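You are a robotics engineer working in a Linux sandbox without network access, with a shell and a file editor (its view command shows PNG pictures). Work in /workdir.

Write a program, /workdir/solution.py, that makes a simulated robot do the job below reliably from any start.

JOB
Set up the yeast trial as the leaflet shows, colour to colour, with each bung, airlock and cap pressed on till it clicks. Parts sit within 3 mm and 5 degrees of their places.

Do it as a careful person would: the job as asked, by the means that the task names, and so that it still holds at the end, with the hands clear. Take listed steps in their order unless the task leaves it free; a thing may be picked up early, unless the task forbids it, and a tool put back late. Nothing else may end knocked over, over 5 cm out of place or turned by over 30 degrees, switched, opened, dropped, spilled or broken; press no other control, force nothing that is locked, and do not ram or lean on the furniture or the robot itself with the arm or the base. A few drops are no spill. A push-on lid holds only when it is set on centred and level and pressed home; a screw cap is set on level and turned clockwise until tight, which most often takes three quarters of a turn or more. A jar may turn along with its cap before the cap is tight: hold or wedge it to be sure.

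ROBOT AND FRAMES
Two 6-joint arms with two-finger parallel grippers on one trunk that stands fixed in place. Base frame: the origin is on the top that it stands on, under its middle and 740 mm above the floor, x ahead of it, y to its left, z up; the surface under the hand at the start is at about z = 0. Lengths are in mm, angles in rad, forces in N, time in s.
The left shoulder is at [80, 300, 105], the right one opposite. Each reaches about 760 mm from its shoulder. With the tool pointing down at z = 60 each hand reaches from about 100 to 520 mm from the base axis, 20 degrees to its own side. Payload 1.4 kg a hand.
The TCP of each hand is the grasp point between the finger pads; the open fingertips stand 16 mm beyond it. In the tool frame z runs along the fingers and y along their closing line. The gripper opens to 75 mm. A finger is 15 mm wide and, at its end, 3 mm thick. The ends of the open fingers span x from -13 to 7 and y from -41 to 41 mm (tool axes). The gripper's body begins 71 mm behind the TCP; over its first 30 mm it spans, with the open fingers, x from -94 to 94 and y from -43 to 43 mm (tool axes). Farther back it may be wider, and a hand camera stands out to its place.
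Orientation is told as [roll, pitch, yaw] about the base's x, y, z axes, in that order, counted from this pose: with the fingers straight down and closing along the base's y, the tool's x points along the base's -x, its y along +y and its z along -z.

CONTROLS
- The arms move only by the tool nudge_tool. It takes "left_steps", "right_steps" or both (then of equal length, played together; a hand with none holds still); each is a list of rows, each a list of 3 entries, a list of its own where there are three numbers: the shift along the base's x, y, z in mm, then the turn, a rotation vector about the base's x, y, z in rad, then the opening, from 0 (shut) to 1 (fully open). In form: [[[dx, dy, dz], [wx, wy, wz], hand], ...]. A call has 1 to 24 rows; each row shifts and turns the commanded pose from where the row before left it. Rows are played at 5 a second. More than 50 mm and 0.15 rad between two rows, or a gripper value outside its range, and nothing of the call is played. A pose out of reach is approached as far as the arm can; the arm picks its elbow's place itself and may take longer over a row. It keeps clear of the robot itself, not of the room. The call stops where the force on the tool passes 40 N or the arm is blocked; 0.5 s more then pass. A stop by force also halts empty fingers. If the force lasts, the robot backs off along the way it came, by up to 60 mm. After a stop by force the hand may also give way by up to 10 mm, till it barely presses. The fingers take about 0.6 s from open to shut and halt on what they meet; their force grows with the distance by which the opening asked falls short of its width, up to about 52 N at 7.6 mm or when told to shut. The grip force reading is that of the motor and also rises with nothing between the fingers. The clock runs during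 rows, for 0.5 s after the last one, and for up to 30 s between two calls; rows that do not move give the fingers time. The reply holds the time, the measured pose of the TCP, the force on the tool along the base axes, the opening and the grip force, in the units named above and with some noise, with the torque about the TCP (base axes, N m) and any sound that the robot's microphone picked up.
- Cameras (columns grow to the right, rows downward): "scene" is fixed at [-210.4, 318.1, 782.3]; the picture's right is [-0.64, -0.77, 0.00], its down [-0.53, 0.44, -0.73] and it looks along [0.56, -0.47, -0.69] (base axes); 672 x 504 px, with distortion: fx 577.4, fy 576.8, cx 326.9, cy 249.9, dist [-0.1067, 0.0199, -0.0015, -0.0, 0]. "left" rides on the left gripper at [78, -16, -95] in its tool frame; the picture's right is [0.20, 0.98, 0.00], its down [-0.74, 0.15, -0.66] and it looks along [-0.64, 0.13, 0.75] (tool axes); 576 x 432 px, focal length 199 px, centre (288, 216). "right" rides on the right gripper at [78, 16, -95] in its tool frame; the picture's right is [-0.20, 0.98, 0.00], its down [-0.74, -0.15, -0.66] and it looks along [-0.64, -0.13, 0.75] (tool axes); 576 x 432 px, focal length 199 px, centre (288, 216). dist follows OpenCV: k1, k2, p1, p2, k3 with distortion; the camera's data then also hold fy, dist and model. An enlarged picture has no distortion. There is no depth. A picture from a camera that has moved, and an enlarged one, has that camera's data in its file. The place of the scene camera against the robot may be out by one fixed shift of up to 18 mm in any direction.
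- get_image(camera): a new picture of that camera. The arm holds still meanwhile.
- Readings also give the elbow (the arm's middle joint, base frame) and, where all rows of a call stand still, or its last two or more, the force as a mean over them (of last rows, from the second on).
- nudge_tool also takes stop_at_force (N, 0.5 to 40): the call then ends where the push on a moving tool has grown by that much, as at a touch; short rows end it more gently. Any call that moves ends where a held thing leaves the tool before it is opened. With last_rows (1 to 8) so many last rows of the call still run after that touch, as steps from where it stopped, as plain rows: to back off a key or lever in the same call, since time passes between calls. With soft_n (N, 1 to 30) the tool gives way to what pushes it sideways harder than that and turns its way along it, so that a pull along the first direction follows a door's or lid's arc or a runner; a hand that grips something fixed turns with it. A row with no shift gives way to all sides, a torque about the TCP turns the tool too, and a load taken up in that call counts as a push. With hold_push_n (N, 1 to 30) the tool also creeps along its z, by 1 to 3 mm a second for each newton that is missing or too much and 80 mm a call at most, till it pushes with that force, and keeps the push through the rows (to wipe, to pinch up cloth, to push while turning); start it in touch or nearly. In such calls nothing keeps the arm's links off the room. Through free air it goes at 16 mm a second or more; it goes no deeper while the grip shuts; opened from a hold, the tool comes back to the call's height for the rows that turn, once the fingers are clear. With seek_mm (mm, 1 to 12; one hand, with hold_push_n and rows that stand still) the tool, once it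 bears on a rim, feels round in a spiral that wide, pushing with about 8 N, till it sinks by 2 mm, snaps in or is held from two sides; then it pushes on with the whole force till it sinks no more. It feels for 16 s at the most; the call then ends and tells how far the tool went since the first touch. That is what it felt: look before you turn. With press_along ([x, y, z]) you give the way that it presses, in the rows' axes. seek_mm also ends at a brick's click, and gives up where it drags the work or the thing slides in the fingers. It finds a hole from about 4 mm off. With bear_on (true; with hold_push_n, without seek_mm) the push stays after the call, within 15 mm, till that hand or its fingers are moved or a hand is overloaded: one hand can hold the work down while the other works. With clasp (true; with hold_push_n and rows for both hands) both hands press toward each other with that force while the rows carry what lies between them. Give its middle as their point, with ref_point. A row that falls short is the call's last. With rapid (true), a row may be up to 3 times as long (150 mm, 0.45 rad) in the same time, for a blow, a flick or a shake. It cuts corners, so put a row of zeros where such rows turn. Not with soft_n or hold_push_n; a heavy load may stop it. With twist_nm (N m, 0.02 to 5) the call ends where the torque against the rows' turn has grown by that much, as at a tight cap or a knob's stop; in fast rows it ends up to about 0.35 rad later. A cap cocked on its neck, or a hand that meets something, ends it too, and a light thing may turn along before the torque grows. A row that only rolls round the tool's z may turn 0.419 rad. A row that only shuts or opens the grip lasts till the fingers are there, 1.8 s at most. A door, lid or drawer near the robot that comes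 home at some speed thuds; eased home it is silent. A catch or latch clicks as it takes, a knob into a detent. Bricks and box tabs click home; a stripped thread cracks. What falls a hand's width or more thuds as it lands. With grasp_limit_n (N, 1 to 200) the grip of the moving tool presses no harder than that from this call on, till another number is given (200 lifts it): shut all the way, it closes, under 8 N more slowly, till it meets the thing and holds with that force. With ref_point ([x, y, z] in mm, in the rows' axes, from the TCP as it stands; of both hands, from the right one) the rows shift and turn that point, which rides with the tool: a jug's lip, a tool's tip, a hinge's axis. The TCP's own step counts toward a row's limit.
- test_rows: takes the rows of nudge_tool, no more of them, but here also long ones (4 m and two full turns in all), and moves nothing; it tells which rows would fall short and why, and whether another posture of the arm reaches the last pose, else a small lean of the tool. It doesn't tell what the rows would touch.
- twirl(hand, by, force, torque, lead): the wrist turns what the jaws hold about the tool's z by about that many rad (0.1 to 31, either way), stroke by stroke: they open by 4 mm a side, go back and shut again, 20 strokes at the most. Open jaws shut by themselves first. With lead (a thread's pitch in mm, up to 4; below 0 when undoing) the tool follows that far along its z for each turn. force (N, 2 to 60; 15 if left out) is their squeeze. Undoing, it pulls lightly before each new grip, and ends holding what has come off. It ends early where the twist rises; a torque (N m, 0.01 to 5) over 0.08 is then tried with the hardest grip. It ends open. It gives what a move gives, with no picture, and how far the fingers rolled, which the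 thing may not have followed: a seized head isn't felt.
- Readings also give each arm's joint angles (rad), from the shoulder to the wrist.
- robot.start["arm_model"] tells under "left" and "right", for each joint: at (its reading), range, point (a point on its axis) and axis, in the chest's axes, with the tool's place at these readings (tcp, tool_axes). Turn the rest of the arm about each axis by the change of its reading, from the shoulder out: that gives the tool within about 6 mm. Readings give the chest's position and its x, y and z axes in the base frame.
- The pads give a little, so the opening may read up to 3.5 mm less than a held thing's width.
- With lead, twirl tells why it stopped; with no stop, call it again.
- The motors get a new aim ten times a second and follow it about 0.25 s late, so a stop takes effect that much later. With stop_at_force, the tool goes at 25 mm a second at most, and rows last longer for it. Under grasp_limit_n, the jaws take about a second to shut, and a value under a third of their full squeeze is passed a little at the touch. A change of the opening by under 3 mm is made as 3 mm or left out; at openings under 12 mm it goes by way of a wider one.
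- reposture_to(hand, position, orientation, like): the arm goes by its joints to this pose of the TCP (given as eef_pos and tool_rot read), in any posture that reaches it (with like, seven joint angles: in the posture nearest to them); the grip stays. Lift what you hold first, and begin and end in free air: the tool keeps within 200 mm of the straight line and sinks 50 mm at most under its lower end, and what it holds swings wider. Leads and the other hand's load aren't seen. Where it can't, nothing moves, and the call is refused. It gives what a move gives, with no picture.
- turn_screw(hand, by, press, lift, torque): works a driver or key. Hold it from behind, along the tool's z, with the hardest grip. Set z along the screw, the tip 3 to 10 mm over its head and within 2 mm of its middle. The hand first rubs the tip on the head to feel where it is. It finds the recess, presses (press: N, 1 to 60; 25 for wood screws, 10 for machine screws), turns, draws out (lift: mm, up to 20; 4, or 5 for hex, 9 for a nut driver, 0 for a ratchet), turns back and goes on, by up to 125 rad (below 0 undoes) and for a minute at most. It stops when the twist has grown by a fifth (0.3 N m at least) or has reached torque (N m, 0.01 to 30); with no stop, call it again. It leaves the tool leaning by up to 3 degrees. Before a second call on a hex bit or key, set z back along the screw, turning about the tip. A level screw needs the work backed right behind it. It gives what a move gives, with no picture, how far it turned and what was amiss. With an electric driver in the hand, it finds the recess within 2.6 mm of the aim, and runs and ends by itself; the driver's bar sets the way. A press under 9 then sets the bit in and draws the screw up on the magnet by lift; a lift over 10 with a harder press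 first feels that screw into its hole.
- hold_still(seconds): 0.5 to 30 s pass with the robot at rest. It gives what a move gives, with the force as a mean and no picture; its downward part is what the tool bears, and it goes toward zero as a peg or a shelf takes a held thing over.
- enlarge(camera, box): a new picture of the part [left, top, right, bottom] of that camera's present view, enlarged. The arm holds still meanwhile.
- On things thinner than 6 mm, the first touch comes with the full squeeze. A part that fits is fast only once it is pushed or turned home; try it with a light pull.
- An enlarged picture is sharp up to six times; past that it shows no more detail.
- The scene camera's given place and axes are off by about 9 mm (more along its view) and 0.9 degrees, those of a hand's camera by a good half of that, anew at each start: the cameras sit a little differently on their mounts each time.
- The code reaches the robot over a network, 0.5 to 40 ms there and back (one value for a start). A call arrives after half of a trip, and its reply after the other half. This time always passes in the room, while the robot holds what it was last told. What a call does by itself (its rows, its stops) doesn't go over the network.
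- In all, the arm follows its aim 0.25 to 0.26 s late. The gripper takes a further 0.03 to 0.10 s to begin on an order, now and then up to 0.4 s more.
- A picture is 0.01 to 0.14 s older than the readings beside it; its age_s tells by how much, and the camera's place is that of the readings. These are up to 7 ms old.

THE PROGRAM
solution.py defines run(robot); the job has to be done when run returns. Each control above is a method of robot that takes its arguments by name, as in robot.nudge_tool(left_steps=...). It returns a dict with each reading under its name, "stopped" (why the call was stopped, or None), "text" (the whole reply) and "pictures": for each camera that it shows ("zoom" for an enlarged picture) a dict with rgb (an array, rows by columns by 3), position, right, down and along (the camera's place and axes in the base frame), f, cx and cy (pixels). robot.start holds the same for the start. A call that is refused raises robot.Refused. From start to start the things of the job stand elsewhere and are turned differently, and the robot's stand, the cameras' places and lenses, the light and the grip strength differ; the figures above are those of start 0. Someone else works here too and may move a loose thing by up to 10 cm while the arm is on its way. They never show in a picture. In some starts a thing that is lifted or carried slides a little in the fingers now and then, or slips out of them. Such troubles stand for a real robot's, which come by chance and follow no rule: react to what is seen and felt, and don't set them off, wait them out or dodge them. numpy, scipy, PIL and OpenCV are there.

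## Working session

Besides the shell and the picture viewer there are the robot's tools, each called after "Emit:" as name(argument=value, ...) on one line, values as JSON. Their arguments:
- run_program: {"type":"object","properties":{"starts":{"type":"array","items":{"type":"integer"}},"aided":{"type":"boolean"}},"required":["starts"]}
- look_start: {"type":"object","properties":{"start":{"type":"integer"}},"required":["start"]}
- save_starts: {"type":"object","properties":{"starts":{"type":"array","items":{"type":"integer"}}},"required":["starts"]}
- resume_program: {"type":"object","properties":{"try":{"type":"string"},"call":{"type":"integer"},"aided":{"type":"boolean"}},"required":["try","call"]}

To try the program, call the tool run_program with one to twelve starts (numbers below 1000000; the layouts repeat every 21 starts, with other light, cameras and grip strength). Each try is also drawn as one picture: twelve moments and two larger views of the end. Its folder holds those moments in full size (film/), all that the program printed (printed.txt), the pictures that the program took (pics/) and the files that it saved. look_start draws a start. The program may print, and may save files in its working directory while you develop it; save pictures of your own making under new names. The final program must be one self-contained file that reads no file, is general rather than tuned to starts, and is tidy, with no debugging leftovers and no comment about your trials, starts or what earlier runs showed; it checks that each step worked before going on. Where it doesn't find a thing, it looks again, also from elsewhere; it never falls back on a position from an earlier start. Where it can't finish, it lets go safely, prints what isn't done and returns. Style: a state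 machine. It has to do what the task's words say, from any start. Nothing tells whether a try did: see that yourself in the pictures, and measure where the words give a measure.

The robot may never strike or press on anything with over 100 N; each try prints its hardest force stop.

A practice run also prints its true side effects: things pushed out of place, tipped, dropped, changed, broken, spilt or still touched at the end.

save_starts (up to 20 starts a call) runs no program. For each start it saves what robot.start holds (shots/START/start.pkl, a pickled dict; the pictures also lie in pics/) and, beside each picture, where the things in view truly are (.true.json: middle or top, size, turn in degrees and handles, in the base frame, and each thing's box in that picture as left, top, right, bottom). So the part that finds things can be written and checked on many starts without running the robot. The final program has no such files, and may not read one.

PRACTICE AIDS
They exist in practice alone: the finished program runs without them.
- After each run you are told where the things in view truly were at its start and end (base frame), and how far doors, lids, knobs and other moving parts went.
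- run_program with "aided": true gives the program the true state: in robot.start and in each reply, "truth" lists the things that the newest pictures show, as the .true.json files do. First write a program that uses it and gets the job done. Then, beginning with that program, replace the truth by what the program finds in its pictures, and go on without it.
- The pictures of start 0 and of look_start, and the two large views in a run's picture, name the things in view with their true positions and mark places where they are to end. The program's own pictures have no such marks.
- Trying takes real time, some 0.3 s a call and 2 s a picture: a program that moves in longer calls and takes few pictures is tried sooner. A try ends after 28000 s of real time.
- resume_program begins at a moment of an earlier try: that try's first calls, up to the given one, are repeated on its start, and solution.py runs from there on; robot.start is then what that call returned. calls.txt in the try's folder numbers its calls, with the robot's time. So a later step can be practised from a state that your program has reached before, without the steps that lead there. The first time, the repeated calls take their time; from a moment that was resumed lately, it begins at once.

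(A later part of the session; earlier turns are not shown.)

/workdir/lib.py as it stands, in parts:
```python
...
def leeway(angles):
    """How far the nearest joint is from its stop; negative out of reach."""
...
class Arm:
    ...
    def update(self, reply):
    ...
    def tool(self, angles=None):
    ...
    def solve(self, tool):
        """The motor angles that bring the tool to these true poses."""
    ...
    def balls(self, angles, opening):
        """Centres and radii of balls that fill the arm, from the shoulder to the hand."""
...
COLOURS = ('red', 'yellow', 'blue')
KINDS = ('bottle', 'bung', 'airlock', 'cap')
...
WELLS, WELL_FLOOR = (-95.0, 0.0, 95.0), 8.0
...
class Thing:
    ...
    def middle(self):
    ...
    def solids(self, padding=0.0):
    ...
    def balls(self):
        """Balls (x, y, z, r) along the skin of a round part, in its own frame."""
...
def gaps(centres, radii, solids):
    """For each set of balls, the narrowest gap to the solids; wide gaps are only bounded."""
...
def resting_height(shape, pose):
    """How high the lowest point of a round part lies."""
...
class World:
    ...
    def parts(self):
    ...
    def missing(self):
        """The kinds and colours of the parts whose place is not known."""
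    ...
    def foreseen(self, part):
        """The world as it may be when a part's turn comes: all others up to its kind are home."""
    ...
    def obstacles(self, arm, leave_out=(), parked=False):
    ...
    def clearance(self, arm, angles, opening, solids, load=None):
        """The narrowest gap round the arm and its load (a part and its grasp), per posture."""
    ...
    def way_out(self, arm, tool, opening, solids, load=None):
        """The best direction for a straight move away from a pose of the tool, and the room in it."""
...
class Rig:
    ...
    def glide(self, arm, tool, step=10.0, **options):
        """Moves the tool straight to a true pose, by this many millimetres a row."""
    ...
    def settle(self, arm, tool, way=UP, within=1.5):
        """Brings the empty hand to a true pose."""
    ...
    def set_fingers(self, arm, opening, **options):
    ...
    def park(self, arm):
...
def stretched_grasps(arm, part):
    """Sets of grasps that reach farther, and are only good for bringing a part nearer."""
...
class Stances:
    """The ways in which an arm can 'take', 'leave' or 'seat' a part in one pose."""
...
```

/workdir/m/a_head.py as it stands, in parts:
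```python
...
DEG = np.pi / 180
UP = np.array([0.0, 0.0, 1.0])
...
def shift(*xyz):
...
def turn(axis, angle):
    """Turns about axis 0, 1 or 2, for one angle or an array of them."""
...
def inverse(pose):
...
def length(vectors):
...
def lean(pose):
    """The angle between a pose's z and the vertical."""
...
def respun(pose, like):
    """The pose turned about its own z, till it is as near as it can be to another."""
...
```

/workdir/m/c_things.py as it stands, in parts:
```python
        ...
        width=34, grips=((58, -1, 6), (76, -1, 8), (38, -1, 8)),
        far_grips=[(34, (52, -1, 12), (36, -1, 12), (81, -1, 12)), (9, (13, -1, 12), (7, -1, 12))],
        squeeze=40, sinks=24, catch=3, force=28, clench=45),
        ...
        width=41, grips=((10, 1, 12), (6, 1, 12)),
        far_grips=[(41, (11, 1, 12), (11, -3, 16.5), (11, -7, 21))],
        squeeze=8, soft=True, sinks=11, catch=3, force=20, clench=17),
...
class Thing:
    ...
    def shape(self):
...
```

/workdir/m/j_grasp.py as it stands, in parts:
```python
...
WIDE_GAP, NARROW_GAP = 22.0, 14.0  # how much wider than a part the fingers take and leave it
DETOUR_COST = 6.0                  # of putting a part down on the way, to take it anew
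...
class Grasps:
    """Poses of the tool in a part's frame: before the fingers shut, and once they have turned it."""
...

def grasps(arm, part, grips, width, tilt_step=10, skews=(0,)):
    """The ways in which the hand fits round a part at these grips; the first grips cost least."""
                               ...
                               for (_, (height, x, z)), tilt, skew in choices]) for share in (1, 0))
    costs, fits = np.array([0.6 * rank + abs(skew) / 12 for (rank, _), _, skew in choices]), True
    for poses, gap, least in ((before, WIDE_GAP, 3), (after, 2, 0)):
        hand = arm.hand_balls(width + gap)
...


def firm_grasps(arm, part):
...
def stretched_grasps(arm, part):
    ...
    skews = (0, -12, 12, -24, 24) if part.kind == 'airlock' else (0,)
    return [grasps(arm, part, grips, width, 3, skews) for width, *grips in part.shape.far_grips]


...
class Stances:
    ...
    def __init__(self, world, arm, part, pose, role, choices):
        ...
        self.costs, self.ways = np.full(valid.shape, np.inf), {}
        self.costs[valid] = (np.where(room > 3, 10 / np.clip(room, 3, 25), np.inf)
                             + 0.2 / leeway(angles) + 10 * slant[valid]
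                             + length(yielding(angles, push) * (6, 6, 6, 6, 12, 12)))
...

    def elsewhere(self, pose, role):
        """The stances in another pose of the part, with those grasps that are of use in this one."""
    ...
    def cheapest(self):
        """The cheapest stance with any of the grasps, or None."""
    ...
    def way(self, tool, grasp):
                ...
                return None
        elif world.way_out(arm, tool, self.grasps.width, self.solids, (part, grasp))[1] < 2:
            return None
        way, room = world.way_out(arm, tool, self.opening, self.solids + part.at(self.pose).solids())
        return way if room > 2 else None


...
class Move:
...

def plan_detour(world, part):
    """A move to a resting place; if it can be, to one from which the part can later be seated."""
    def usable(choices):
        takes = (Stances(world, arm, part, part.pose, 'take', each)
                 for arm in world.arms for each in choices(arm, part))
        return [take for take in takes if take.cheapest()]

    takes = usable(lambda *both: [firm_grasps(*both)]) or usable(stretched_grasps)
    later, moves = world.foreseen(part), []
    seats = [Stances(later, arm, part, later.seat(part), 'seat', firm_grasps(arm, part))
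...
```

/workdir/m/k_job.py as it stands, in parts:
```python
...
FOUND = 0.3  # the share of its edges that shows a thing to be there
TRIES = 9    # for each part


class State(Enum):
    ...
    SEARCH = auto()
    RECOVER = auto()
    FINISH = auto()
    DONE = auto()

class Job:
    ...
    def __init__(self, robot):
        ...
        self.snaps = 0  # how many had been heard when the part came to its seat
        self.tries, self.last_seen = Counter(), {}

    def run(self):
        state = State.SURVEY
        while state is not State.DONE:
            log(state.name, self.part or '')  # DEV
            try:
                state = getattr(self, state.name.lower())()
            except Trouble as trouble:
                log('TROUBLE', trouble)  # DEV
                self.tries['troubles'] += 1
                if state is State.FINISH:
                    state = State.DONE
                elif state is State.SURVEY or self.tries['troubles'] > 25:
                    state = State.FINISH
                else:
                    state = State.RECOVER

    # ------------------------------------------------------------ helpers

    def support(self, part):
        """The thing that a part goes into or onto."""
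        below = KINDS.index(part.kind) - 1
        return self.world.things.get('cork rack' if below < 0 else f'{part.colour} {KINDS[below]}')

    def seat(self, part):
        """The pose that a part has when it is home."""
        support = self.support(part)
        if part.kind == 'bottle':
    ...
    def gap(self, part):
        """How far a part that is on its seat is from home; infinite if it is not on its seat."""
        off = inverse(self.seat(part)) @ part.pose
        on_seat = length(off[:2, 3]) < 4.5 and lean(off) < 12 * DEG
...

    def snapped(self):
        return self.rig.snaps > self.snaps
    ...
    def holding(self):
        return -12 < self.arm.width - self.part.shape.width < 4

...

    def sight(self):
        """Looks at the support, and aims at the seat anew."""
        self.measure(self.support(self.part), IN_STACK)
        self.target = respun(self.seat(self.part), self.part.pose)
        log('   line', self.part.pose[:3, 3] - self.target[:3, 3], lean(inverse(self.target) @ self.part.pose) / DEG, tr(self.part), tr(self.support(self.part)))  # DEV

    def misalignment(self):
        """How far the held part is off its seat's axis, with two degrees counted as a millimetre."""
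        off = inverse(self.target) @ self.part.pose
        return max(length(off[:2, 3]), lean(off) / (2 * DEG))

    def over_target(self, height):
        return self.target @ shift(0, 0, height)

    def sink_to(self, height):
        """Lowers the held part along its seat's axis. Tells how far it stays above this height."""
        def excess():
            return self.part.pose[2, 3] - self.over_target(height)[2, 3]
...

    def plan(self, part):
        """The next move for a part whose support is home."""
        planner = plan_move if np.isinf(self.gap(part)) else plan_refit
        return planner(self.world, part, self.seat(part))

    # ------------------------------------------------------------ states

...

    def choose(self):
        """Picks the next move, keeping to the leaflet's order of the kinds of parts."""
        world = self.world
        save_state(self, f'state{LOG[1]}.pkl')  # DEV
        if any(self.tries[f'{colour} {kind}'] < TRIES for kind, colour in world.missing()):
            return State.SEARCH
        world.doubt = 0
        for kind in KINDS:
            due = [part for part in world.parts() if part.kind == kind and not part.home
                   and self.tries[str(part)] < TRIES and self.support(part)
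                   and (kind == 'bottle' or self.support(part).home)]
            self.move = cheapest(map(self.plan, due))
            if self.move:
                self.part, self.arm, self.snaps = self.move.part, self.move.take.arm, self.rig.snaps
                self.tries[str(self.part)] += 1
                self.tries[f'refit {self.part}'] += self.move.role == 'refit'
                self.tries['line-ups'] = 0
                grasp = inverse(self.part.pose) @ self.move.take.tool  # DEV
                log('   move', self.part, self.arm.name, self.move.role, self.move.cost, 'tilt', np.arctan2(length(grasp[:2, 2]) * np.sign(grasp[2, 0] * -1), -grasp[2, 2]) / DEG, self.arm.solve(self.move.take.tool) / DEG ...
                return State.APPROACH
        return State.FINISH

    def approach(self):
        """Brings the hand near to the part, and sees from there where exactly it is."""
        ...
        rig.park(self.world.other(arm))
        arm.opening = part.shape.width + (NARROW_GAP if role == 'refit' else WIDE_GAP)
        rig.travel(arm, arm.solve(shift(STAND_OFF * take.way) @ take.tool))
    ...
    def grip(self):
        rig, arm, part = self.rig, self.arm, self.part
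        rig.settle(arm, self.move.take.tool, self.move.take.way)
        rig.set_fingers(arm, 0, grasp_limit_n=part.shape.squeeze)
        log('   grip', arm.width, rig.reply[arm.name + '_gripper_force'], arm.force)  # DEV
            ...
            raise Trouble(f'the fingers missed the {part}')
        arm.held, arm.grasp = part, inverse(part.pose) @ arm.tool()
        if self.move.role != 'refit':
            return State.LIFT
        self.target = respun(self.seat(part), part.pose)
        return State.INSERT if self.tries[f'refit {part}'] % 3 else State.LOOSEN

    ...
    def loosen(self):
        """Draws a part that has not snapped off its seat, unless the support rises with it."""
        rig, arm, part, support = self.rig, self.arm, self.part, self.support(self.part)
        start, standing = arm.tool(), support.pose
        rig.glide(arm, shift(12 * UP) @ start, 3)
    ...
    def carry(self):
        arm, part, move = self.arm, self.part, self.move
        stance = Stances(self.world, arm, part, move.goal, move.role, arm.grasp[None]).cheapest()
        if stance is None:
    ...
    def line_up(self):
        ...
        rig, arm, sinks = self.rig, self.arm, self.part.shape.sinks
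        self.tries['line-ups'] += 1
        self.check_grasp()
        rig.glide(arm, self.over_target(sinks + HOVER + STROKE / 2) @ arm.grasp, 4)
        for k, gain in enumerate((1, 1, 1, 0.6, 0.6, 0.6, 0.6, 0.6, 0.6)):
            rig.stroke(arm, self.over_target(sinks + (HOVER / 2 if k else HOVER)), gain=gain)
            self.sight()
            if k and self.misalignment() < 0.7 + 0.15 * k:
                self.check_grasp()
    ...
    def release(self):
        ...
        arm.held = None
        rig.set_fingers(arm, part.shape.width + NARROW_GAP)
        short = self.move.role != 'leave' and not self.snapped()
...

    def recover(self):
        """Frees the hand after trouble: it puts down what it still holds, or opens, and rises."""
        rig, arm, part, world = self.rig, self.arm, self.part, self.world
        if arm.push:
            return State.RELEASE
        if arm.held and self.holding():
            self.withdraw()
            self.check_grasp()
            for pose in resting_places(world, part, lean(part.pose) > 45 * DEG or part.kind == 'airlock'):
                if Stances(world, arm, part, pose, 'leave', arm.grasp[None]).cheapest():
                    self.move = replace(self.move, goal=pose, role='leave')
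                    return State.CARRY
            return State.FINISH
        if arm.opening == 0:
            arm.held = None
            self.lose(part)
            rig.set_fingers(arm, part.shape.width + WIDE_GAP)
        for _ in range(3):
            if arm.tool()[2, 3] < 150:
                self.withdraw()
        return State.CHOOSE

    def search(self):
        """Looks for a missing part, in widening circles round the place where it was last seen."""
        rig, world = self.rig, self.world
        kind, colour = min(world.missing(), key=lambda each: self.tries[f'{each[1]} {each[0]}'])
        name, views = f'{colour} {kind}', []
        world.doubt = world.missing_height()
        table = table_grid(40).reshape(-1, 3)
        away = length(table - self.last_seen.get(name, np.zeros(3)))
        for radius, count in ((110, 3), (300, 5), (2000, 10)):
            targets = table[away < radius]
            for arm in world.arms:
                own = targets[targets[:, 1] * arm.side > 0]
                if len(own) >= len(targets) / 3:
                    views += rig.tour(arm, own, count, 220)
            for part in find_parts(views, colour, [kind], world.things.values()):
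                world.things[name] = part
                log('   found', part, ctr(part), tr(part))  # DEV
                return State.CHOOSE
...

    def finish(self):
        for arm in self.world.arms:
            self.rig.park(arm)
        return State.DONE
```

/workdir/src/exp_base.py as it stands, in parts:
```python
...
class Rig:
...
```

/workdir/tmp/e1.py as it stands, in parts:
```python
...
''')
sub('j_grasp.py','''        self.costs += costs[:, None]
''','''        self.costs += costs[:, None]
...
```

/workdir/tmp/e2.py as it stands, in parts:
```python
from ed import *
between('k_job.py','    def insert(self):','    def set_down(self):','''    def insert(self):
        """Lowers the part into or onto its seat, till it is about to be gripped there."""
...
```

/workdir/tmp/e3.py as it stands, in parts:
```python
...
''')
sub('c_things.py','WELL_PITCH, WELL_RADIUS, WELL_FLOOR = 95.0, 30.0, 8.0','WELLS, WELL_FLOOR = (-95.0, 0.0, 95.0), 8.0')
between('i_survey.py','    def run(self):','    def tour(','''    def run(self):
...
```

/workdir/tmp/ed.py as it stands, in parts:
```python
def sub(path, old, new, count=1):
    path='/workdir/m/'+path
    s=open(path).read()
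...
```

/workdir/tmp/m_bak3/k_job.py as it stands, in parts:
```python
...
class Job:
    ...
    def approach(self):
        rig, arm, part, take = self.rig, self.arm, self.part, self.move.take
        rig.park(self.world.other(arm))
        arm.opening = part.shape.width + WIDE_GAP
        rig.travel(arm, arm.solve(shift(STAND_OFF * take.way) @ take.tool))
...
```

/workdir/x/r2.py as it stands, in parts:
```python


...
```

```bash
cd /workdir && cat > tmp/d2.py <<'EOF'
from r2 import *
def why(W,a,q,op,sol):
    c,r=a.balls(q,op);h=(c[:,2]-r)*np.where(r<4,3,1);g=gaps(c[:,None],r[:,None],sol)
    return f'tab {h.min():.0f}(b{h.argmin()}/{len(r)} r{r[h.argmin()]:.0f}) obst {g.min():.0f}(b{g.argmin()})'
for s,n in ((113,'red cap'),(113,'yellow airlock'),(19,'yellow airlock')):
    W=real(s) if s>100 else tworld(s);p=W.things[n];print(s,n,p.middle.round(),p.pose[:3,2].round(2))
    for a in W.arms:
      if length(p.middle[:2]-a.foot[:2,3])>780: continue
      for G in stretched_grasps(a,p):
        S=Stances(W,a,p,p.pose,'take',G);print(' ',a.name,G.width,len(G.costs),np.isfinite(S.costs).sum())
        tools=S.tools.reshape(-1,4,4);q=a.solve(tools);ok=np.nonzero((leeway(q)>.0)&(np.abs(tools[:,2,1])<.6))[0]
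        if not len(ok): continue
        c=W.clearance(a,q[ok],S.opening,S.solids)
        for i in ok[np.argsort(-c)[:5]]:
            g=G.after[i//36];t=tools[i]
            print('    ',(q[i]/DEG).round(),'lee',round(leeway(q[i])/DEG,1),'slant',round(t[2,1],2),why(W,a,q[i],S.opening,S.solids),'h',g[2,3].round(),'cost',S.costs.ravel()[i].round(1),W.way_out(a,t,G.width,S.solids,(p,g)),W.way_out(a,t,S.opening,S.solids+p.solids()))
EOF
./py tmp/d2.py | sed 's/np.float64//g; s/array//g'
```

```text
113 red cap [766. 244.   8.] [0. 0. 1.]
  left 41 360 0
     [ -6.  74. -66.  30.   6.  -1.] lee 5.7 slant -0.0 tab 1(b151/152 r22) obst 4(b0) h 19.0 cost inf (([-0.4,  0. ,  0.9]), (6.0)) (([-0.4,  0. ,  0.9]), (6.0))
     [ -8.  73. -65.  31.  15.  -9.] lee 6.5 slant -0.0 tab 1(b151/152 r22) obst 4(b151) h 19.0 cost inf (([-0.6, -0.1,  0.8]), (3.6868589308717183)) (([-0.6, -0.1,  0.8]), (3.6868589308717183))
     [ -6.  69. -56.  26.   6.  -1.] lee 15.5 slant -0.0 tab 1(b151/152 r22) obst 8(b0) h 19.0 cost inf (([-0.4,  0. ,  0.9]), (6.0)) (([-0.4,  0. ,  0.9]), (6.0))
     [ -4.  69. -56.  26.  -4.   7.] lee 15.4 slant -0.0 tab 1(b151/152 r22) obst 2(b151) h 19.0 cost inf (([-0.4,  0.1,  0.9]), (6.0)) (([-0.4,  0.1,  0.9]), (6.0))
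     [ -4.  74. -66.  31.  -4.   7.] lee 5.5 slant -0.0 tab 1(b151/152 r22) obst -0(b0) h 19.0 cost inf (([-0.6,  0.1,  0.8]), (4.419911102711694)) (([-0.6,  0.1,  0.8]), (4.419911102711694))
113 yellow airlock [735. -68.  16.] [ 0.6 -0.8 -0. ]
  left 34 1428 0
     [-24.  79. -64.   7. -13. -21.] lee 7.7 slant -0.46 tab -21(b151/152 r22) obst -16(b151) h 24.0 cost inf (([-0.4,  0.3,  0.9]), (-6.0)) (([-0.4,  0.3,  0.9]), (-6.0))
     [-29.  76. -60.   9.  -8.  40.] lee 11.3 slant 0.5 tab -25(b151/152 r22) obst 28(b151) h 25.0 cost inf (([-0.4,  0.3,  0.9]), (-6.0)) (([-0.4,  0.3,  0.9]), (-6.0))
     [-23.  83. -71.  10. -16. -30.] lee 0.8 slant -0.59 tab -27(b16/152 r2) obst -21(b151) h 24.0 cost inf (([-0.4,  0.3,  0.9]), (-6.0)) (([-0.4,  0.3,  0.9]), (-6.0))
     [-24.  76. -55.  -2. -14. -31.] lee 16.3 slant -0.59 tab -27(b16/152 r2) obst -25(b151) h 24.0 cost inf (([0., 0., 1.]), (-6.0)) (([0., 0., 1.]), (-6.0))
     [-24.  74. -48.  -9. -12. -31.] lee 23.8 slant -0.59 tab -27(b16/152 r2) obst -20(b151) h 24.0 cost inf (([0., 0., 1.]), (-6.0)) (([0., 0., 1.]), (-6.0))
  left 9 350 0
     [-26.  74. -63.  23. -15.  50.] lee 8.6 slant 0.49 tab -3(b151/152 r22) obst 1(b151) h -4.0 cost inf (([-0.3,  0.3,  0.9]), (-2.6089115166381944)) (([-0.3,  0.3,  0.9]), (-2.6089115166381944))
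     [-30.  75. -64.  21.  -1.  41.] lee 7.4 slant 0.5 tab -5(b151/152 r22) obst 7(b151) h 3.0 cost inf (([-0.4,  0.2,  0.9]), (3.8976138106184095)) (([-0.4,  0.2,  0.9]), (3.8976138106184095))
     [-29.  71. -56.  17.  -2.  41.] lee 15.8 slant 0.5 tab -5(b151/152 r22) obst 4(b151) h -3.0 cost inf (([-0.4,  0.2,  0.9]), (3.897599006609159)) (([-0.4,  0.2,  0.9]), (3.897599006609159))
     [-21.  70. -48.   2. -19. -28.] lee 23.9 slant -0.59 tab -5(b151/152 r22) obst -9(b151) h -5.0 cost inf (([0., 0., 1.]), (-6.0)) (([0., 0., 1.]), (-6.0))
     [-27.  75. -66.  24. -11.  34.] lee 5.7 slant 0.34 tab -9(b151/152 r22) obst 5(b151) h -3.0 cost inf (([-0.3,  0.3,  0.9]), (-0.0765644572379216)) (([-0.3,  0.3,  0.9]), (-0.0765644572379216))
  right 34 1428 0
     [ 24.  75. -65.  30. -25.  54.] lee 6.3 slant 0.46 tab -16(b70/152 r2) obst 18(b151) h 28.0 cost inf (([-0.4,  0.1,  0.9]), (6.0)) (([-0.4,  0.1,  0.9]), (6.0))
     [ 23.  74. -61.  25. -27.  52.] lee 10.4 slant 0.46 tab -17(b70/152 r2) obst 13(b151) h 43.0 cost inf (([-0.4,  0.1,  0.9]), (6.0)) (([-0.4,  0.1,  0.9]), (6.0))
     [ 25.  72. -57.  23. -28.  53.] lee 14.5 slant 0.46 tab -17(b70/152 r2) obst 14(b151) h 27.0 cost inf (([-0.4,  0.1,  0.9]), (6.0)) (([-0.4,  0.1,  0.9]), (6.0))
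     [ 21.  76. -63.  22. -28.  50.] lee 8.4 slant 0.46 tab -17(b70/152 r2) obst 9(b151) h 72.0 cost inf (([-0.4,  0.1,  0.9]), (-6.0)) (([-0.4,  0.1,  0.9]), (2.6467478109827667))
     [ 24.  72. -55.  19. -30.  52.] lee 16.8 slant 0.46 tab -17(b70/152 r2) obst 16(b151) h 43.0 cost inf (([-0.4,  0.1,  0.9]), (2.6467513776408893)) (([-0.4,  0.1,  0.9]), (2.6467513776408893))
  right 9 350 0
     [ 27.  71. -58.  27. -28.  56.] lee 13.6 slant 0.46 tab 1(b70/152 r2) obst 1(b151) h -1.0 cost inf (([-0.4,  0.1,  0.9]), (-5.142017537784678)) (([-0.4,  0.1,  0.9]), (-5.142017537784678))
     [ 26.  75. -67.  35. -25.  56.] lee 4.5 slant 0.46 tab 1(b70/152 r2) obst 0(b151) h -1.0 cost inf (([-0.4,  0. ,  0.9]), (-2.868510574719828)) (([-0.4,  0. ,  0.9]), (-2.868510574719828))
     [ 25.  63. -37.   9. -20.  57.] lee 34.5 slant 0.59 tab -4(b70/152 r2) obst -3(b151) h -0.0 cost inf (([0., 0., 1.]), (-3.3925421117183063)) (([0., 0., 1.]), (-3.3925421117183063))
     [ 26.  62. -35.   5. -23.  57.] lee 37.1 slant 0.59 tab -5(b70/152 r2) obst -2(b151) h -1.0 cost inf (([0., 0., 1.]), (-1.85409888069222)) (([0., 0., 1.]), (-1.85409888069222))
     [ 28.  69. -53.  22. -31.  55.] lee 19.0 slant 0.46 tab 1(b70/152 r2) obst -5(b151) h -2.0 cost inf (([0., 0., 1.]), (1.764974965160647)) (([0., 0., 1.]), (1.764974965160647))
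19 yellow airlock [ 769. -329.   17.] [-1.  -0.1  0. ]
  right 34 1428 1
     [ -2.  74. -70.  37.  -5.  18.] lee 1.5 slant 0.16 tab 13(b70/152 r2) obst 5(b34) h 91.0 cost inf (([-0.6,  0.1,  0.8]), (6.0)) (([-0.6,  0.1,  0.8]), (6.0))
     [ -2.  66. -52.  24.  -7.  17.] lee 20.1 slant 0.16 tab 11(b151/152 r22) obst 3(b34) h 91.0 cost 8.5 (([-0.4,  0.1,  0.9]), (6.0)) (([-0.4,  0.1,  0.9]), (6.0))
     [ -2.  62. -42.  16.  -8.  17.] lee 29.6 slant 0.16 tab 3(b151/152 r22) obst 2(b34) h 92.0 cost inf (([-0.4,  0.1,  0.9]), (6.0)) (([-0.4,  0.1,  0.9]), (6.0))
     [ -5.  69. -59.  30.   2.  23.] lee 12.2 slant 0.31 tab 0(b70/152 r2) obst 9(b29) h 91.0 cost inf (([-0.4,  0. ,  0.9]), (6.0)) (([-0.4,  0. ,  0.9]), (6.0))
     [ -4.  64. -47.  21.   0.  23.] lee 24.5 slant 0.31 tab 0(b70/152 r2) obst 9(b29) h 92.0 cost inf (([-0.4,  0. ,  0.9]), (6.0)) (([-0.4,  0. ,  0.9]), (6.0))
  right 9 350 0
```

```bash
cd /workdir && cat > tmp/e.py <<'EOF'
from ed import *
sub('j_grasp.py', '''        self.costs[valid] = (np.where(room > 3, 10 / np.clip(room, 3, 25), np.inf)
''', '''        self.costs[valid] = (np.interp(room, (-1, 3, 6, 12, 25), (12, 3.3, 1.7, 0.8, 0.4), left=np.inf)
''')
sub('j_grasp.py', '''    def usable(choices):
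        takes = (Stances(world, arm, part, part.pose, 'take', each)
                 for arm in world.arms for each in choices(arm, part))
        return [take for take in takes if take.cheapest()]

    takes = usable(lambda *both: [firm_grasps(*both)]) or usable(stretched_grasps)
    later''', '''    takes = [Stances(world, arm, part, part.pose, 'take', firm_grasps(arm, part)) for arm in world.arms]
    firm = cheapest(take.cheapest() for take in takes)
    if not firm or firm.cost > DETOUR_COST:
        takes += [Stances(world, arm, part, part.pose, 'take', choices)
                  for arm in world.arms for choices in stretched_grasps(arm, part)]
    takes = [take for take in takes if take.cheapest()]
    later''')
sub('j_grasp.py', '''    return [grasps(arm, part, grips, width, 3, skews) for width, *grips in part.shape.far_grips]''',
'''    return [grasps(arm, part, grips, width, 2, skews, 3 + 2 * rank)
            for rank, (width, *grips) in enumerate(part.shape.far_grips)]''')
sub('j_grasp.py', '''tilt_step=10, skews=(0,)):''', '''tilt_step=10, skews=(0,), cost=0.0):''')
sub('j_grasp.py', '''    costs, fits = np.array([0.6 * rank + abs(skew) / 12 for (rank, _), _, skew in choices]), True
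''', '''    costs = np.array([cost + 0.6 * rank + abs(skew) / 12 for (rank, _), _, skew in choices])
    fits = np.ones(len(choices), bool)
''')
sub('j_grasp.py', "(part, grasp))[1] < 2:", "(part, grasp))[1] < 1:")
sub('j_grasp.py', "return way if room > 2 else None", "return way if room > 1 else None")
sub('c_things.py', "(11, -3, 16.5), (11, -7, 21)", "(11, -3, 16.5), (12, -7, 20)")
sub('c_things.py', "(13, -1, 12), (7, -1, 12)", "(13, -1, 13), (7, -1, 13)")
sub('c_things.py', "(52, -1, 12), (36, -1, 12), (81, -1, 12)", "(52, -1, 12), (36, -1, 13), (82, -1, 13)")
EOF
PYTHONPATH=tmp python3 tmp/e.py;  (./py tmp/p1.py 113 114 > tmp/o1.txt 2>&1 & sleep 1; ./py tmp/p1.py 19 116 > tmp/o2.txt 2>&1; wait; cat tmp/o1.txt tmp/o2.txt); ./py tmp/d2.py | sed 's/np.float64//g; s/array//g' | grep -v "cost inf"
```

```text
113 r:l50>(16 w41 h19 cap @340,-240) r:r40(2) b:l40(2) y:r70(2) y:l20(3) r:r30(4) b:l30(4) r:l100(5) b:l-50(6) r:r40(4) b:l40(5) LEFT ['yellow cap', 'yellow airlock'] 132
114 b:r40(2) y:r40(2) r:l40(2) r:l30(4) b:r30(4) y:l40(4) y:r90(4) r:r90(7) b:r-70(13) b:r30(3) r:r30(4) y:r30(4) LEFT [] 162
19 y:r-38>(17 w34 h93 airlock @242,278) y:r40(2) r:l40(2) b:r40(2) r:l20(3) b:r20(3) y:l40(5) y:l90(4) b:r-50(6) r:r100(8) y:r30(3) b:r30(4) r:r50(7) LEFT [] 59
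116 y:r-80>(15 w9 h16 airlock @288,-112) b:r138>(15 w9 h-3 airlock @220,16) r:l40(2) b:r50(2) y:l50(2) r:r20(3) y:r20(3) b:r20(3) y:r90(4) b:r90(4) r:r100(10) r:r30(4) b:r40(4) y:r40(4) LEFT [] 74
113 red cap [766. 244.   8.] [0. 0. 1.]
  left 41 540 2
     [ -6.  72. -63.  31.   6.  -1.] lee 8.2 slant -0.0 tab 4(b151/152 r22) obst 6(b0) h 19.0 cost 8.6 (([-0.4,  0. ,  0.9]), (6.0)) (([-0.4,  0. ,  0.9]), (6.0))
     [ -4.  72. -64.  31.  -4.   7.] lee 8.0 slant -0.0 tab 4(b151/152 r22) obst 1(b0) h 19.0 cost 12.5 (([-0.6,  0.1,  0.8]), (5.277476670724667)) (([-0.6,  0.1,  0.8]), (5.277476670724667))
113 yellow airlock [735. -68.  16.] [ 0.6 -0.8 -0. ]
  left 34 2149 0
  left 9 574 1
     [-26.  75. -66.  26. -15.  50.] lee 5.3 slant 0.49 tab -0(b151/152 r22) obst 1(b151) h -4.0 cost 24.2 (([-0.3,  0.3,  0.9]), (-1.2745789871444124)) (([-0.3,  0.3,  0.9]), (-1.2745789871444124))
  right 34 2149 0
  right 9 574 3
     [ 27.  70. -55.  25. -29.  55.] lee 16.3 slant 0.46 tab 2(b70/152 r2) obst 1(b151) h -2.0 cost 21.5 (([0., 0., 1.]), (-6.0)) (([0., 0., 1.]), (-6.0))
     [ 27.  72. -60.  29. -27.  56.] lee 12.1 slant 0.46 tab 3(b70/152 r2) obst 0(b151) h -2.0 cost 22.8 (([-0.4,  0. ,  0.9]), (-4.533721063094614)) (([-0.4,  0. ,  0.9]), (-4.533721063094614))
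     [ 26.  74. -66.  34. -25.  56.] lee 5.9 slant 0.46 tab 3(b70/152 r2) obst -0(b151) h -1.0 cost 25.2 (([-0.4,  0. ,  0.9]), (-3.4563728283228237)) (([-0.4,  0. ,  0.9]), (-3.4563728283228237))
19 yellow airlock [ 769. -329.   17.] [-1.  -0.1  0. ]
  right 34 2149 10
     [ -2.  69. -59.  30.  -6.  17.] lee 12.9 slant 0.16 tab 15(b70/152 r2) obst 4(b34) h 93.0 cost 11.5 (([-0.4,  0.1,  0.9]), (6.0)) (([-0.4,  0.1,  0.9]), (6.0))
     [ -2.  65. -50.  24.  -7.  17.] lee 21.7 slant 0.16 tab 12(b151/152 r22) obst 3(b34) h 93.0 cost 11.6 (([-0.4,  0.1,  0.9]), (6.0)) (([-0.4,  0.1,  0.9]), (6.0))
     [ -2.  62. -44.  18.  -7.  17.] lee 28.1 slant 0.16 tab 6(b151/152 r22) obst 3(b34) h 93.0 cost 12.6 (([-0.4,  0.1,  0.9]), (6.0)) (([-0.4,  0.1,  0.9]), (6.0))
     [ -5.  68. -57.  29.   2.  23.] lee 14.4 slant 0.31 tab 2(b70/152 r2) obst 9(b29) h 93.0 cost 14.9 (([-0.4,  0. ,  0.9]), (6.0)) (([-0.4,  0. ,  0.9]), (6.0))
     [ -4.  65. -49.  23.   1.  23.] lee 22.6 slant 0.31 tab 2(b70/152 r2) obst 8(b29) h 93.0 cost 15.4 (([-0.4,  0. ,  0.9]), (6.0)) (([-0.4,  0. ,  0.9]), (6.0))
  right 9 574 0
```

```bash
cd /workdir && cat > tmp/e.py <<'EOF'
from ed import *
between('j_grasp.py', 'def plan_detour(world, part):', None, '''def ways_to_take(world, part):
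    """Sets of stances at a part; with stretched grasps where the firm ones are poor."""
    takes = [Stances(world, arm, part, part.pose, 'take', firm_grasps(arm, part)) for arm in world.arms]
    firm = cheapest(take.cheapest() for take in takes)
    if not firm or firm.cost > DETOUR_COST:
        takes += [Stances(world, arm, part, part.pose, 'take', choices)
                  for arm in world.arms for choices in stretched_grasps(arm, part)]
    return [take for take in takes if take.cheapest()]


def plan_detour(world, part):
    """A move to a resting place; if it can be, to one from which the part can later be seated."""
    takes, later, moves = ways_to_take(world, part), world.foreseen(part), []
    seats = [Stances(later, arm, part, later.seat(part), 'seat', firm_grasps(arm, part))
             for arm in world.arms]
    for pose in resting_places(world, part):
        first = cheapest(pair_up(take, take.elsewhere(pose, 'leave')) for take in takes)
        if first:
            second = cheapest(pair_up(seat.elsewhere(pose, 'take'), seat) for seat in seats)
            moves.append(replace(first, cost=DETOUR_COST + first.cost / 2 + (second.cost if second else 99)))
        if sum(move.cost < 99 for move in moves) == (8 if lean(pose) > DEG else 2):
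            break
    return cheapest(moves)


def plan_clearing(world, part):
    """A detour for a neighbour that keeps the hand from a part."""
    others = [other for other in world.parts() if other is not part and not other.home]
    for other in sorted(others, key=lambda other: length(other.middle - part.middle))[:4]:
        cleared = copy(world)
        cleared.things = {name: thing for name, thing in world.things.items() if thing is not other}
        if ways_to_take(cleared, part) and (move := plan_detour(world, other)):
            return move
    return None


def plan_ahead(world, part):
    """A move that helps a part which would be hard to seat from where it is when its turn comes."""
    direct = plan_seating(world.foreseen(part), part)
    if direct and direct.cost < 2 * DETOUR_COST:
        return None
    move = cheapest([direct, plan_detour(world, part)]) or plan_clearing(world, part)
    return None if move is direct else move
''')
K='k_job.py'
sub(K,'''TRIES = 9    # for each part
''','''TRIES = 9    # for each part
TROUBLES = 30  # in all
''')
sub(K,'''    RECOVER = auto()
''','''    RECOVER = auto()
    LET_GO = auto()
''')
between(K,'        self.tries, self.last_seen = Counter(), {}','    def snapped(self)','''        self.tries, self.last_seen = Counter(), {}
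        self.vetted = set()  # the parts that can stay where they are till their turn comes

    def run(self):
        state = State.SURVEY
        while state is not State.DONE:
            log(state.name, self.part or '')  # DEV
            try:
                state = getattr(self, state.name.lower())()
            except (Trouble, ValueError) as trouble:
                log('TROUBLE', trouble if isinstance(trouble, Trouble) else traceback.format_exc())  # DEV
                print(f'{state.name}: {trouble}')
                self.tries['troubles'] += 1
                state = State.FINISH if state is State.SURVEY else State.RECOVER

    # ------------------------------------------------------------ helpers

    @property
    def support(self):
        return self.world.support(self.part)

    @property
    def width(self):
        return self.move.take.width

''')
sub(K,"return -12 < self.arm.width - self.part.shape.width < 4","return 0.55 * self.width < self.arm.width < self.width + 4")
between(K,'    def sight(self):','    def misalignment','''    def sight(self):
        """Looks at the support, and aims at the seat anew. Tells whether the support was seen."""
        seen = self.measure(self.support, IN_STACK)
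        self.aim()
        log('   line', self.part.pose[:3, 3] - self.target[:3, 3], lean(inverse(self.target) @ self.part.pose) / DEG, tr(self.part), tr(self.support))  # DEV
        return seen

    def aim(self):
        self.target = respun(self.world.seat(self.part), self.part.pose)

    def stance(self, pose, role):
        """The best way to bring the held part to a pose, or None."""
        grasp = self.arm.grasp[None]
        choices = Grasps(grasp, grasp, np.zeros(1), self.width)
        return Stances(self.world, self.arm, self.part, pose, role, choices).cheapest()

''')
between(K,'    def plan(self, part):','    # ------------------------------------------------------------ states','''    def plan(self):
        """The next move, keeping to the leaflet's order of the kinds of parts; or None."""
        world = self.world
        loose = [part for part in world.parts() if not part.home and self.tries[str(part)] < TRIES]
        for part in loose:
            if part not in self.vetted and (move := plan_ahead(world, part)):
                self.tries[str(part)] += move.part is not part
                return move
            self.vetted.add(part)
        for kind, planner in itertools.product(KINDS, (plan_seating, plan_detour, plan_clearing)):
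            due = [part for part in loose if part.kind == kind and world.support(part)
                   and (kind == 'bottle' or world.support(part).home)]
            if move := cheapest(planner(world, part) for part in due):
                return move
        return None

''')
between(K,'    def choose(self):','    def approach','''    def choose(self):
        world = self.world
        save_state(self, f'state{LOG[1]}.pkl')  # DEV
        if self.tries['troubles'] > TROUBLES:
            return State.FINISH
        if any(self.tries[f'{colour} {kind}'] < TRIES for kind, colour in world.missing()):
            return State.SEARCH
        world.doubt = 0
        move = self.plan()
        if not move or self.tries[str(move.part)] >= TRIES:
            return State.FINISH
        self.move, self.part, self.arm, self.snaps = move, move.part, move.take.arm, self.rig.snaps
        self.tries.update({str(move.part): 1, f'{move.role} {move.part}': 1})
        self.tries['line-ups'] = self.tries['recoveries'] = 0
        self.vetted.discard(move.part)
        grasp = move.take.grasp  # DEV
        log('   move', self.part, self.arm.name, move.role, move.cost, 'w', self.width, 'h', grasp[2, 3], 'tilt', np.arctan2(length(grasp[:2, 2]) * np.sign(grasp[2, 0] * -1), -grasp[2, 2]) / DEG, self.arm.solve(move.take.tool) / DEG, move.goal[:2, 3])  # DEV
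        return State.APPROACH

''')
sub(K,"arm.opening = part.shape.width + (NARROW_GAP","arm.opening = self.width + (NARROW_GAP")
sub(K,'''        rig, arm, part = self.rig, self.arm, self.part
        rig.settle(arm, self.move.take.tool, self.move.take.way)
''','''        rig, arm, part, take = self.rig, self.arm, self.part, self.move.take
        rig.settle(arm, take.tool, take.way)
''')
sub(K,'''        arm.held, arm.grasp = part, inverse(part.pose) @ arm.tool()
        if self.move.role != 'refit':
            return State.LIFT
        self.target = respun(self.seat(part), part.pose)
''','''        arm.held, arm.grasp = part, take.grasp @ inverse(take.tool) @ arm.tool()
        part.pose = arm.tool() @ inverse(arm.grasp)
        if self.move.role != 'refit':
            return State.LIFT
        self.aim()
''')
sub(K,"self.part, self.support(self.part)\n","self.part, self.support\n")
sub(K,"stance = Stances(self.world, arm, part, move.goal, move.role, arm.grasp[None]).cheapest()","stance = self.stance(move.goal, move.role)")
sub(K,'''        self.tries['line-ups'] += 1
''','''        self.tries['line-ups'] += 1
        seen = False
''')
sub(K,'''            self.sight()
            if k and self.mis''','''            seen |= self.sight()
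            if k and seen and self.mis''')
s=open('/workdir/m/'+K).read().replace('self.support(self.part)','self.support').replace('self.support(part)','self.support').replace('self.gap(part)','self.world.gap(part)').replace('self.seat(part)','self.world.seat(part)');open('/workdir/m/'+K,'w').write(s)
sub(K,"rig.set_fingers(arm, part.shape.width + NARROW_GAP)","rig.set_fingers(arm, self.width + NARROW_GAP)")
between(K,'    def recover(self):','    def search(self):','''    def recover(self):
        """Frees the hand after trouble: it puts down what it still holds, or opens, and rises."""
        arm, part = self.arm, self.part
        self.tries['recoveries'] += 1
        if self.tries['recoveries'] > 4:
            return State.LET_GO
        if arm.push:
            return State.RELEASE
        if not (arm.held and self.holding()):
            return State.LET_GO
        self.withdraw()
        self.check_grasp()
        places = [pose for pose in resting_places(self.world, part)
                  if length(pose[:2, 3] - self.move.goal[:2, 3]) > 1]
        for pose in places:
            if self.stance(pose, 'leave'):
                self.move = replace(self.move, goal=pose, role='leave')
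                return State.CARRY
        return State.LET_GO

    def let_go(self):
        """Opens the hand and takes it away; what it holds is first lowered till it touches."""
        rig, arm, part = self.rig, self.arm, self.part
        arm.push = 0
        with suppress(Trouble):
            if arm.held and self.holding():
                rig.glide(arm, shift(-resting_height(part.shape, part.pose) * UP) @ arm.tool(), 4,
                          stop_at_force=15)
        with suppress(Trouble):
            if arm.opening == 0:
                arm.held = None
                self.lose(part)
                rig.set_fingers(arm, self.width + WIDE_GAP)
            for _ in range(3):
                if arm.tool()[2, 3] < 150:
                    self.withdraw()
        return State.CHOOSE

''')
between(K,'    def finish(self):',None,'''    def finish(self):
        """Takes the hands clear, and tells what is not done."""
        for arm in self.world.arms:
            with suppress(Trouble):
                self.rig.park(arm)
        home = {str(part) for part in self.world.parts() if part.home}
        undone = [f'{colour} {kind}' for kind in KINDS for colour in COLOURS
                  if f'{colour} {kind}' not in home]
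        print('Not in place: ' + ', '.join(undone) if undone else 'The yeast trial is set up.')
        return State.DONE


def run(robot):
    Job(robot).run()
''')
EOF
PYTHONPATH=tmp python3 tmp/e.py; cat > tmp/p1.py <<'EOF'
from r2 import *
def desc(m):
    g=m.take.grasp
    al=np.degrees(np.arctan2(length(g[:2,2])*np.sign(-g[2,0]),-g[2,2]))
    x='' if m.role=='seat' else f" w{m.take.width} h{g[2,3]:.0f} {m.part.kind} @{m.goal[0,3]:.0f},{m.goal[1,3]:.0f}"
    return f"{m.take.arm.name[0]}{al:.0f}{dict(seat='',leave='>')[m.role]}({m.cost:.0f}{x})"
for s in map(int,sys.argv[1:]):
    W=real(s) if s>100 else tworld(s);out=[];t0=time.time()
    if s==114: W.wells={c:shift(x*np.sign(W.wells['red'][0,3] or 1),0,WELL_FLOOR) for c,x in zip(COLOURS,(95,0,-95))}
    J=Job.__new__(Job);J.world=W;J.tries=Counter();J.vetted=set()
    for k,c in W.missing():
        p=W.things[f'{c} {k}']=Thing(k,c,shift(-300,0,0));J.vetted.add(p)
    for i in range(24):
        for p in W.parts():
            if p.pose[0,3]<-299 and (p.kind=='bottle' or W.support(p).home): p.pose=W.seat(p);p.home=True
        m=J.plan()
        if m is None: break
        J.vetted.discard(m.part)
        out.append(m.part.colour[0]+':'+desc(m));m.part.pose=m.goal;m.part.home=m.role=='seat'
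    print(s,' '.join(out),'LEFT',[str(p) for p in W.parts() if not p.home],round(time.time()-t0),flush=True)
EOF
(./py tmp/p1.py 113 114 107 121 0 1 3 4 5 6 > tmp/o1.txt 2>&1 & sleep 1; ./py tmp/p1.py 19 116 118 123 7 10 12 14 15 17 > tmp/o2.txt 2>&1; wait; cat tmp/o1.txt tmp/o2.txt)
```

```text
113 r:l50>(16 w41 h19 cap @340,-240) r:r40(2) b:l40(2) y:r70(2) y:l20(3) r:r30(4) b:l30(4) r:l100(5) b:l-50(6) r:r40(4) b:l40(5) LEFT ['yellow cap', 'yellow airlock'] 106
114 b:r40(2) y:r40(2) r:l40(2) r:l30(4) b:r30(4) y:l40(4) y:r90(4) r:r90(7) b:r-70(13) b:r30(3) r:r30(4) y:r30(4) LEFT [] 23
107 b:r-70>(11 w34 h61 airlock @272,188) r:l40(2) b:r30(2) y:l50(2) y:r20(3) r:l20(3) b:r40(4) b:l90(4) y:r90(4) r:r90(4) b:r30(3) r:r30(4) y:r30(4) LEFT [] 14
121 r:l40(2) y:r40(2) b:r40(2) y:r10(3) r:r10(3) b:r30(4) r:r90(4) b:r90(8) y:r-60(11) r:r30(4) y:r30(4) b:r40(4) LEFT [] 12
0 r:r40(2) y:r30(2) b:r50(2) r:r20(3) b:r20(3) y:l50(5) b:r90(4) y:r90(4) r:r-80(12) y:r30(3) r:r30(4) LEFT [] 9
1 r:l40(2) b:r40(2) y:l40(2) y:l20(3) r:l20(3) b:l30(4) y:r90(4) r:r100(7) b:r80(4) r:l30(3) b:r30(3) y:r30(4) LEFT [] 11
3 r:l40(2) b:r40(2) y:r40(2) y:r10(3) b:r10(3) r:r20(3) y:r70(5) b:r90(5) r:r-50(6) b:r30(3) y:r30(3) LEFT [] 11
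4 r:l50(2) b:r70(2) y:r10(3) r:r20(3) b:r20(3) y:r90(4) r:r-50(6) b:r-80(9) b:r30(3) r:r30(4) y:r30(4) LEFT [] 8
5 r:r40(2) b:r40(2) y:r30(2) b:r20(3) r:r20(3) y:l50(5) b:r60(4) y:r60(5) r:r90(7) y:r30(3) r:r30(3) b:r30(4) LEFT [] 11
6 y:r40(2) r:l40(2) b:r30(2) b:r10(3) y:r10(3) r:r20(3) y:r90(4) b:r-50(6) r:r-70(7) y:r30(3) b:r30(3) r:r30(5) LEFT [] 10
19 y:r-38>(17 w34 h93 airlock @242,278) y:r40(2) r:l40(2) b:r40(2) r:l20(3) b:r20(3) y:l40(5) y:l90(4) b:r-50(6) r:r100(8) y:r30(3) b:r30(4) r:r50(7) LEFT [] 26
116 y:r-80>(15 w9 h16 airlock @288,-112) b:r138>(15 w9 h-3 airlock @220,16) r:l40(2) b:r50(2) y:l50(2) r:r20(3) y:r20(3) b:r20(3) y:r90(4) b:r90(4) r:r100(10) r:r30(4) b:r40(4) y:r40(4) LEFT [] 42
118 r:r140>(14 w34 h42 airlock @182,98) b:r120>(12 w34 h54 airlock @272,-158) y:r40(2) r:l30(2) b:l60(2) r:r20(3) y:r20(3) b:r50(5) b:r90(4) r:l90(4) y:r90(4) r:r30(4) y:r30(4) b:r30(4) LEFT [] 32
123 y:r110>(12 w34 h72 airlock @318,52) b:l50>(10 w38 h28 bung @250,-90) y:r40(2) r:r30(2) b:l80(2) b:r20(3) r:r20(3) y:r20(3) y:l90(4) b:r-50(7) r:r-80(8) r:r30(3) y:r30(3) b:r30(3) LEFT [] 16
7 r:r40(2) b:r40(2) y:l50(2) y:r10(3) b:r20(3) r:l40(4) r:r90(4) b:r90(4) y:r70(5) b:r30(3) r:r30(3) y:r30(4) LEFT [] 7
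10 r:r40(2) y:r40(2) b:r20(2) y:r20(3) b:r30(4) r:r30(4) r:r90(5) b:r90(7) y:r100(8) r:r30(3) y:r30(4) b:r30(4) LEFT [] 9
12 r:r40(2) y:r40(2) b:r40(2) b:r10(3) y:r10(3) r:r20(3) y:r90(4) r:r90(4) b:r-60(6) y:r30(3) r:r30(4) b:r30(4) LEFT [] 12
14 r:l50(2) b:r50(2) y:l70(2) y:r20(3) r:r20(3) b:r30(4) b:r90(4) y:r90(4) r:r90(8) r:r30(3) b:r30(3) y:r30(4) LEFT [] 11
15 r:l40(2) b:r40(2) y:r40(2) b:r10(3) y:r20(3) r:r20(3) y:r90(4) r:r60(5) b:r100(6) r:r30(3) b:r30(3) y:r30(7) LEFT [] 13
17 r:l40(2) y:l50(2) b:r40(2) r:r10(3) y:r10(3) b:r30(3) r:r90(4) b:r-60(6) y:r-60(7) r:r30(3) y:r30(4) b:r30(4) LEFT [] 12
```

```bash
cd /workdir && cat > tmp/d3.py <<'EOF'
from r2 import *
W=real(113);p=W.things['yellow airlock']
for gone in (['blue cap'],['blue cap','yellow cap'],['blue cap','yellow cap','blue airlock','blue bottle']):
    V=copy(W);V.things={k:t for k,t in W.things.items() if k not in gone}
    T=ways_to_take(V,p);print(gone,[(t.arm.name,t.grasps.width,t.cheapest().cost.round(1),(t.arm.solve(t.cheapest().tool)/DEG).round()) for t in T])
    for t in T:
        n=0
        for pose in itertools.islice(resting_places(V,p),24):
            L=t.elsewhere(pose,'leave');n+=np.isfinite(L.costs).any();m=pair_up(t,L)
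            if m: print('   ok',m.cost);break
        print('  leaves',n)
EOF
./py tmp/d3.py | sed 's/np.float64//g; s/array//g'
```

```text
['blue cap'] []
['blue cap', 'yellow cap'] []
['blue cap', 'yellow cap', 'blue airlock', 'blue bottle'] []
```

```bash
cd /workdir && cat > tmp/d3.py <<'EOF'
from r2 import *
W=real(113);p=W.things['yellow airlock'];del W.things['blue cap']
def why(W,a,q,op,sol):
    c,r=a.balls(q,op);h=(c[:,2]-r)*np.where(r<4,3,1);g=gaps(c[:,None],r[:,None],sol)
    return f'tab {h.min():.0f}(b{h.argmin()}/{len(r)} r{r[h.argmin()]:.0f}) obst {g.min():.0f}(b{g.argmin()})'
for a in W.arms:
    G=stretched_grasps(a,p)[1];S=Stances(W,a,p,p.pose,'take',G)
    for i,k in np.argwhere(np.isfinite(S.costs)):
        t=S.tools[i,k];g=G.after[i];q=a.solve(t);P=t@inverse(g)
        print(a.name,(q/DEG).round(),S.costs[i,k].round(1),why(W,a,q,S.opening,S.solids),'axis after',P[:3,2].round(2),'low',resting_height(p.shape,P).round(),W.way_out(a,t,G.width,S.solids,(p,g)),W.way_out(a,t,S.opening,S.solids+p.solids()))
EOF
./py tmp/d3.py | sed 's/np.float64//g; s/array//g'
```

```text
left [-26.  75. -66.  26. -15.  50.] 24.2 tab -0(b151/152 r22) obst 1(b151) axis after [ 0.4 -0.9 -0.1] low -10.0 (([-0.3,  0.3,  0.9]), (-1.2745789871444124)) (([-0.3,  0.3,  0.9]), (-1.2745789871444124))
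right [ 26.  74. -66.  34. -25.  56.] 25.2 tab 3(b70/152 r2) obst -0(b151) axis after [ 0.8 -0.5  0.2] low 3.0 (([-0.4,  0. ,  0.9]), (-3.4563728283228237)) (([-0.4,  0. ,  0.9]), (-3.4563728283228237))
right [ 27.  72. -60.  29. -27.  56.] 22.8 tab 3(b70/152 r2) obst 0(b151) axis after [ 0.8 -0.5  0.2] low 3.0 (([-0.4,  0. ,  0.9]), (-4.533721063094614)) (([-0.4,  0. ,  0.9]), (-4.533721063094614))
right [ 27.  70. -55.  25. -29.  55.] 21.5 tab 2(b70/152 r2) obst 1(b151) axis after [ 0.8 -0.5  0.2] low 3.0 (([0., 0., 1.]), (-6.0)) (([0., 0., 1.]), (-6.0))
```

```bash
cd /workdir && cat > tmp/d3.py <<'EOF'
from r2 import *
W=real(113);p=W.things['yellow airlock'];del W.things['blue cap']
def why(W,a,q,op,sol):
    c,r=a.balls(q,op);h=(c[:,2]-r)*np.where(r<4,3,1);g=gaps(c[:,None],r[:,None],sol)
    return f'tab {h.min():.0f}(b{h.argmin()}/{len(r)} r{r[h.argmin()]:.0f}) obst {g.min():.0f}(b{g.argmin()})'
for a in W.arms:
  sol=W.obstacles(a,[p],parked=True)
  for h,z in ((13,13),(7,13),(3,13),(3,15)):
   for sk in (12,24,36):
    G=grasps(a,p,[(h,-1,z)],9,2,(sk,-sk))
    tools=(p.pose@turn(2,np.arange(0,360,4)*DEG)@G.before[:,None]).reshape(-1,4,4);q=a.solve(tools);ok=np.nonzero((leeway(q)>.04)&(np.abs(tools[:,2,1])<.62))[0]
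    if not len(ok): continue
    c=W.clearance(a,q[ok],25,sol);i=ok[c.argmax()]
    print(a.name,h,z,sk,(q[i]/DEG).round(),'slant',tools[i][2,1].round(2),why(W,a,q[i],25,sol),W.way_out(a,tools[i],25,sol+p.solids())[1].round())
EOF
./py tmp/d3.py | sed 's/np.float64//g; s/array//g'
```

```text
left 13 13 12 [-28.  77. -69.  26.  -8.  54.] slant 0.57 tab 4(b70/152 r2) obst 9(b151) 4.0
left 7 13 12 [-29.  75. -67.  27.  -7.  54.] slant 0.57 tab 4(b70/152 r2) obst 6(b151) 4.0
left 7 13 24 [-25.  77. -69.  24.  -9.  -4.] slant -0.19 tab -8(b151/152 r22) obst -9(b151) -6.0
left 7 13 36 [-24.  66. -41.   1.  -4. -38.] slant -0.6 tab 2(b16/152 r2) obst 19(b149) 5.0
left 3 13 12 [-28.  72. -60.  23.  -7.  54.] slant 0.57 tab 4(b70/152 r2) obst 3(b151) 3.0
left 3 13 24 [ -22.   77.  -68.   35.  -11. -110.] slant -0.59 tab 5(b53/152 r12) obst 24(b132) 6.0
left 3 13 36 [-24.  70. -54.  15.  -6. -27.] slant -0.48 tab 6(b16/152 r2) obst 7(b151) 4.0
left 3 15 12 [-29.  75. -66.  28.  -5.  54.] slant 0.57 tab 8(b70/152 r2) obst 5(b151) 6.0
left 3 15 24 [ -22.   77.  -68.   37.   -9. -110.] slant -0.59 tab 9(b53/152 r12) obst 26(b137) 6.0
left 3 15 36 [-24.  69. -52.  13.  -7. -30.] slant -0.52 tab 8(b16/152 r2) obst 8(b151) 6.0
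right 13 13 12 [ 29.  71. -54.  23. -41.  69.] slant 0.57 tab 0(b151/152 r22) obst 6(b151) 6.0
right 7 13 12 [ 26.  74. -65.  36. -25.  70.] slant 0.57 tab 4(b70/152 r2) obst 14(b151) 6.0
right 7 13 24 [ 27.  75. -66.  33. -29.  55.] slant 0.43 tab 7(b70/152 r2) obst 1(b151) -5.0
right 7 13 36 [ 34.  82. -64.   5. -52.  -1.] slant -0.33 tab -65(b151/152 r22) obst 6(b6) -6.0
right 3 13 12 [ 26.  75. -69.  39. -23.  70.] slant 0.57 tab 4(b70/152 r2) obst 13(b151) 6.0
right 3 13 24 [ 21.  72. -63.  33.  -5.  57.] slant 0.59 tab 5(b70/152 r2) obst 5(b151) 6.0
right 3 13 36 [ 22.  59. -26.  -5.  -6.  47.] slant 0.6 tab -1(b151/152 r22) obst -5(b151) -3.0
right 3 15 12 [ 26.  74. -66.  38. -24.  70.] slant 0.57 tab 8(b70/152 r2) obst 12(b151) 6.0
right 3 15 24 [ 21.  71. -61.  32.  -5.  57.] slant 0.59 tab 9(b70/152 r2) obst 6(b151) 6.0
right 3 15 36 [ 21.  61. -33.   5.  -1.  47.] slant 0.6 tab 5(b70/152 r2) obst 5(b151) 6.0
```

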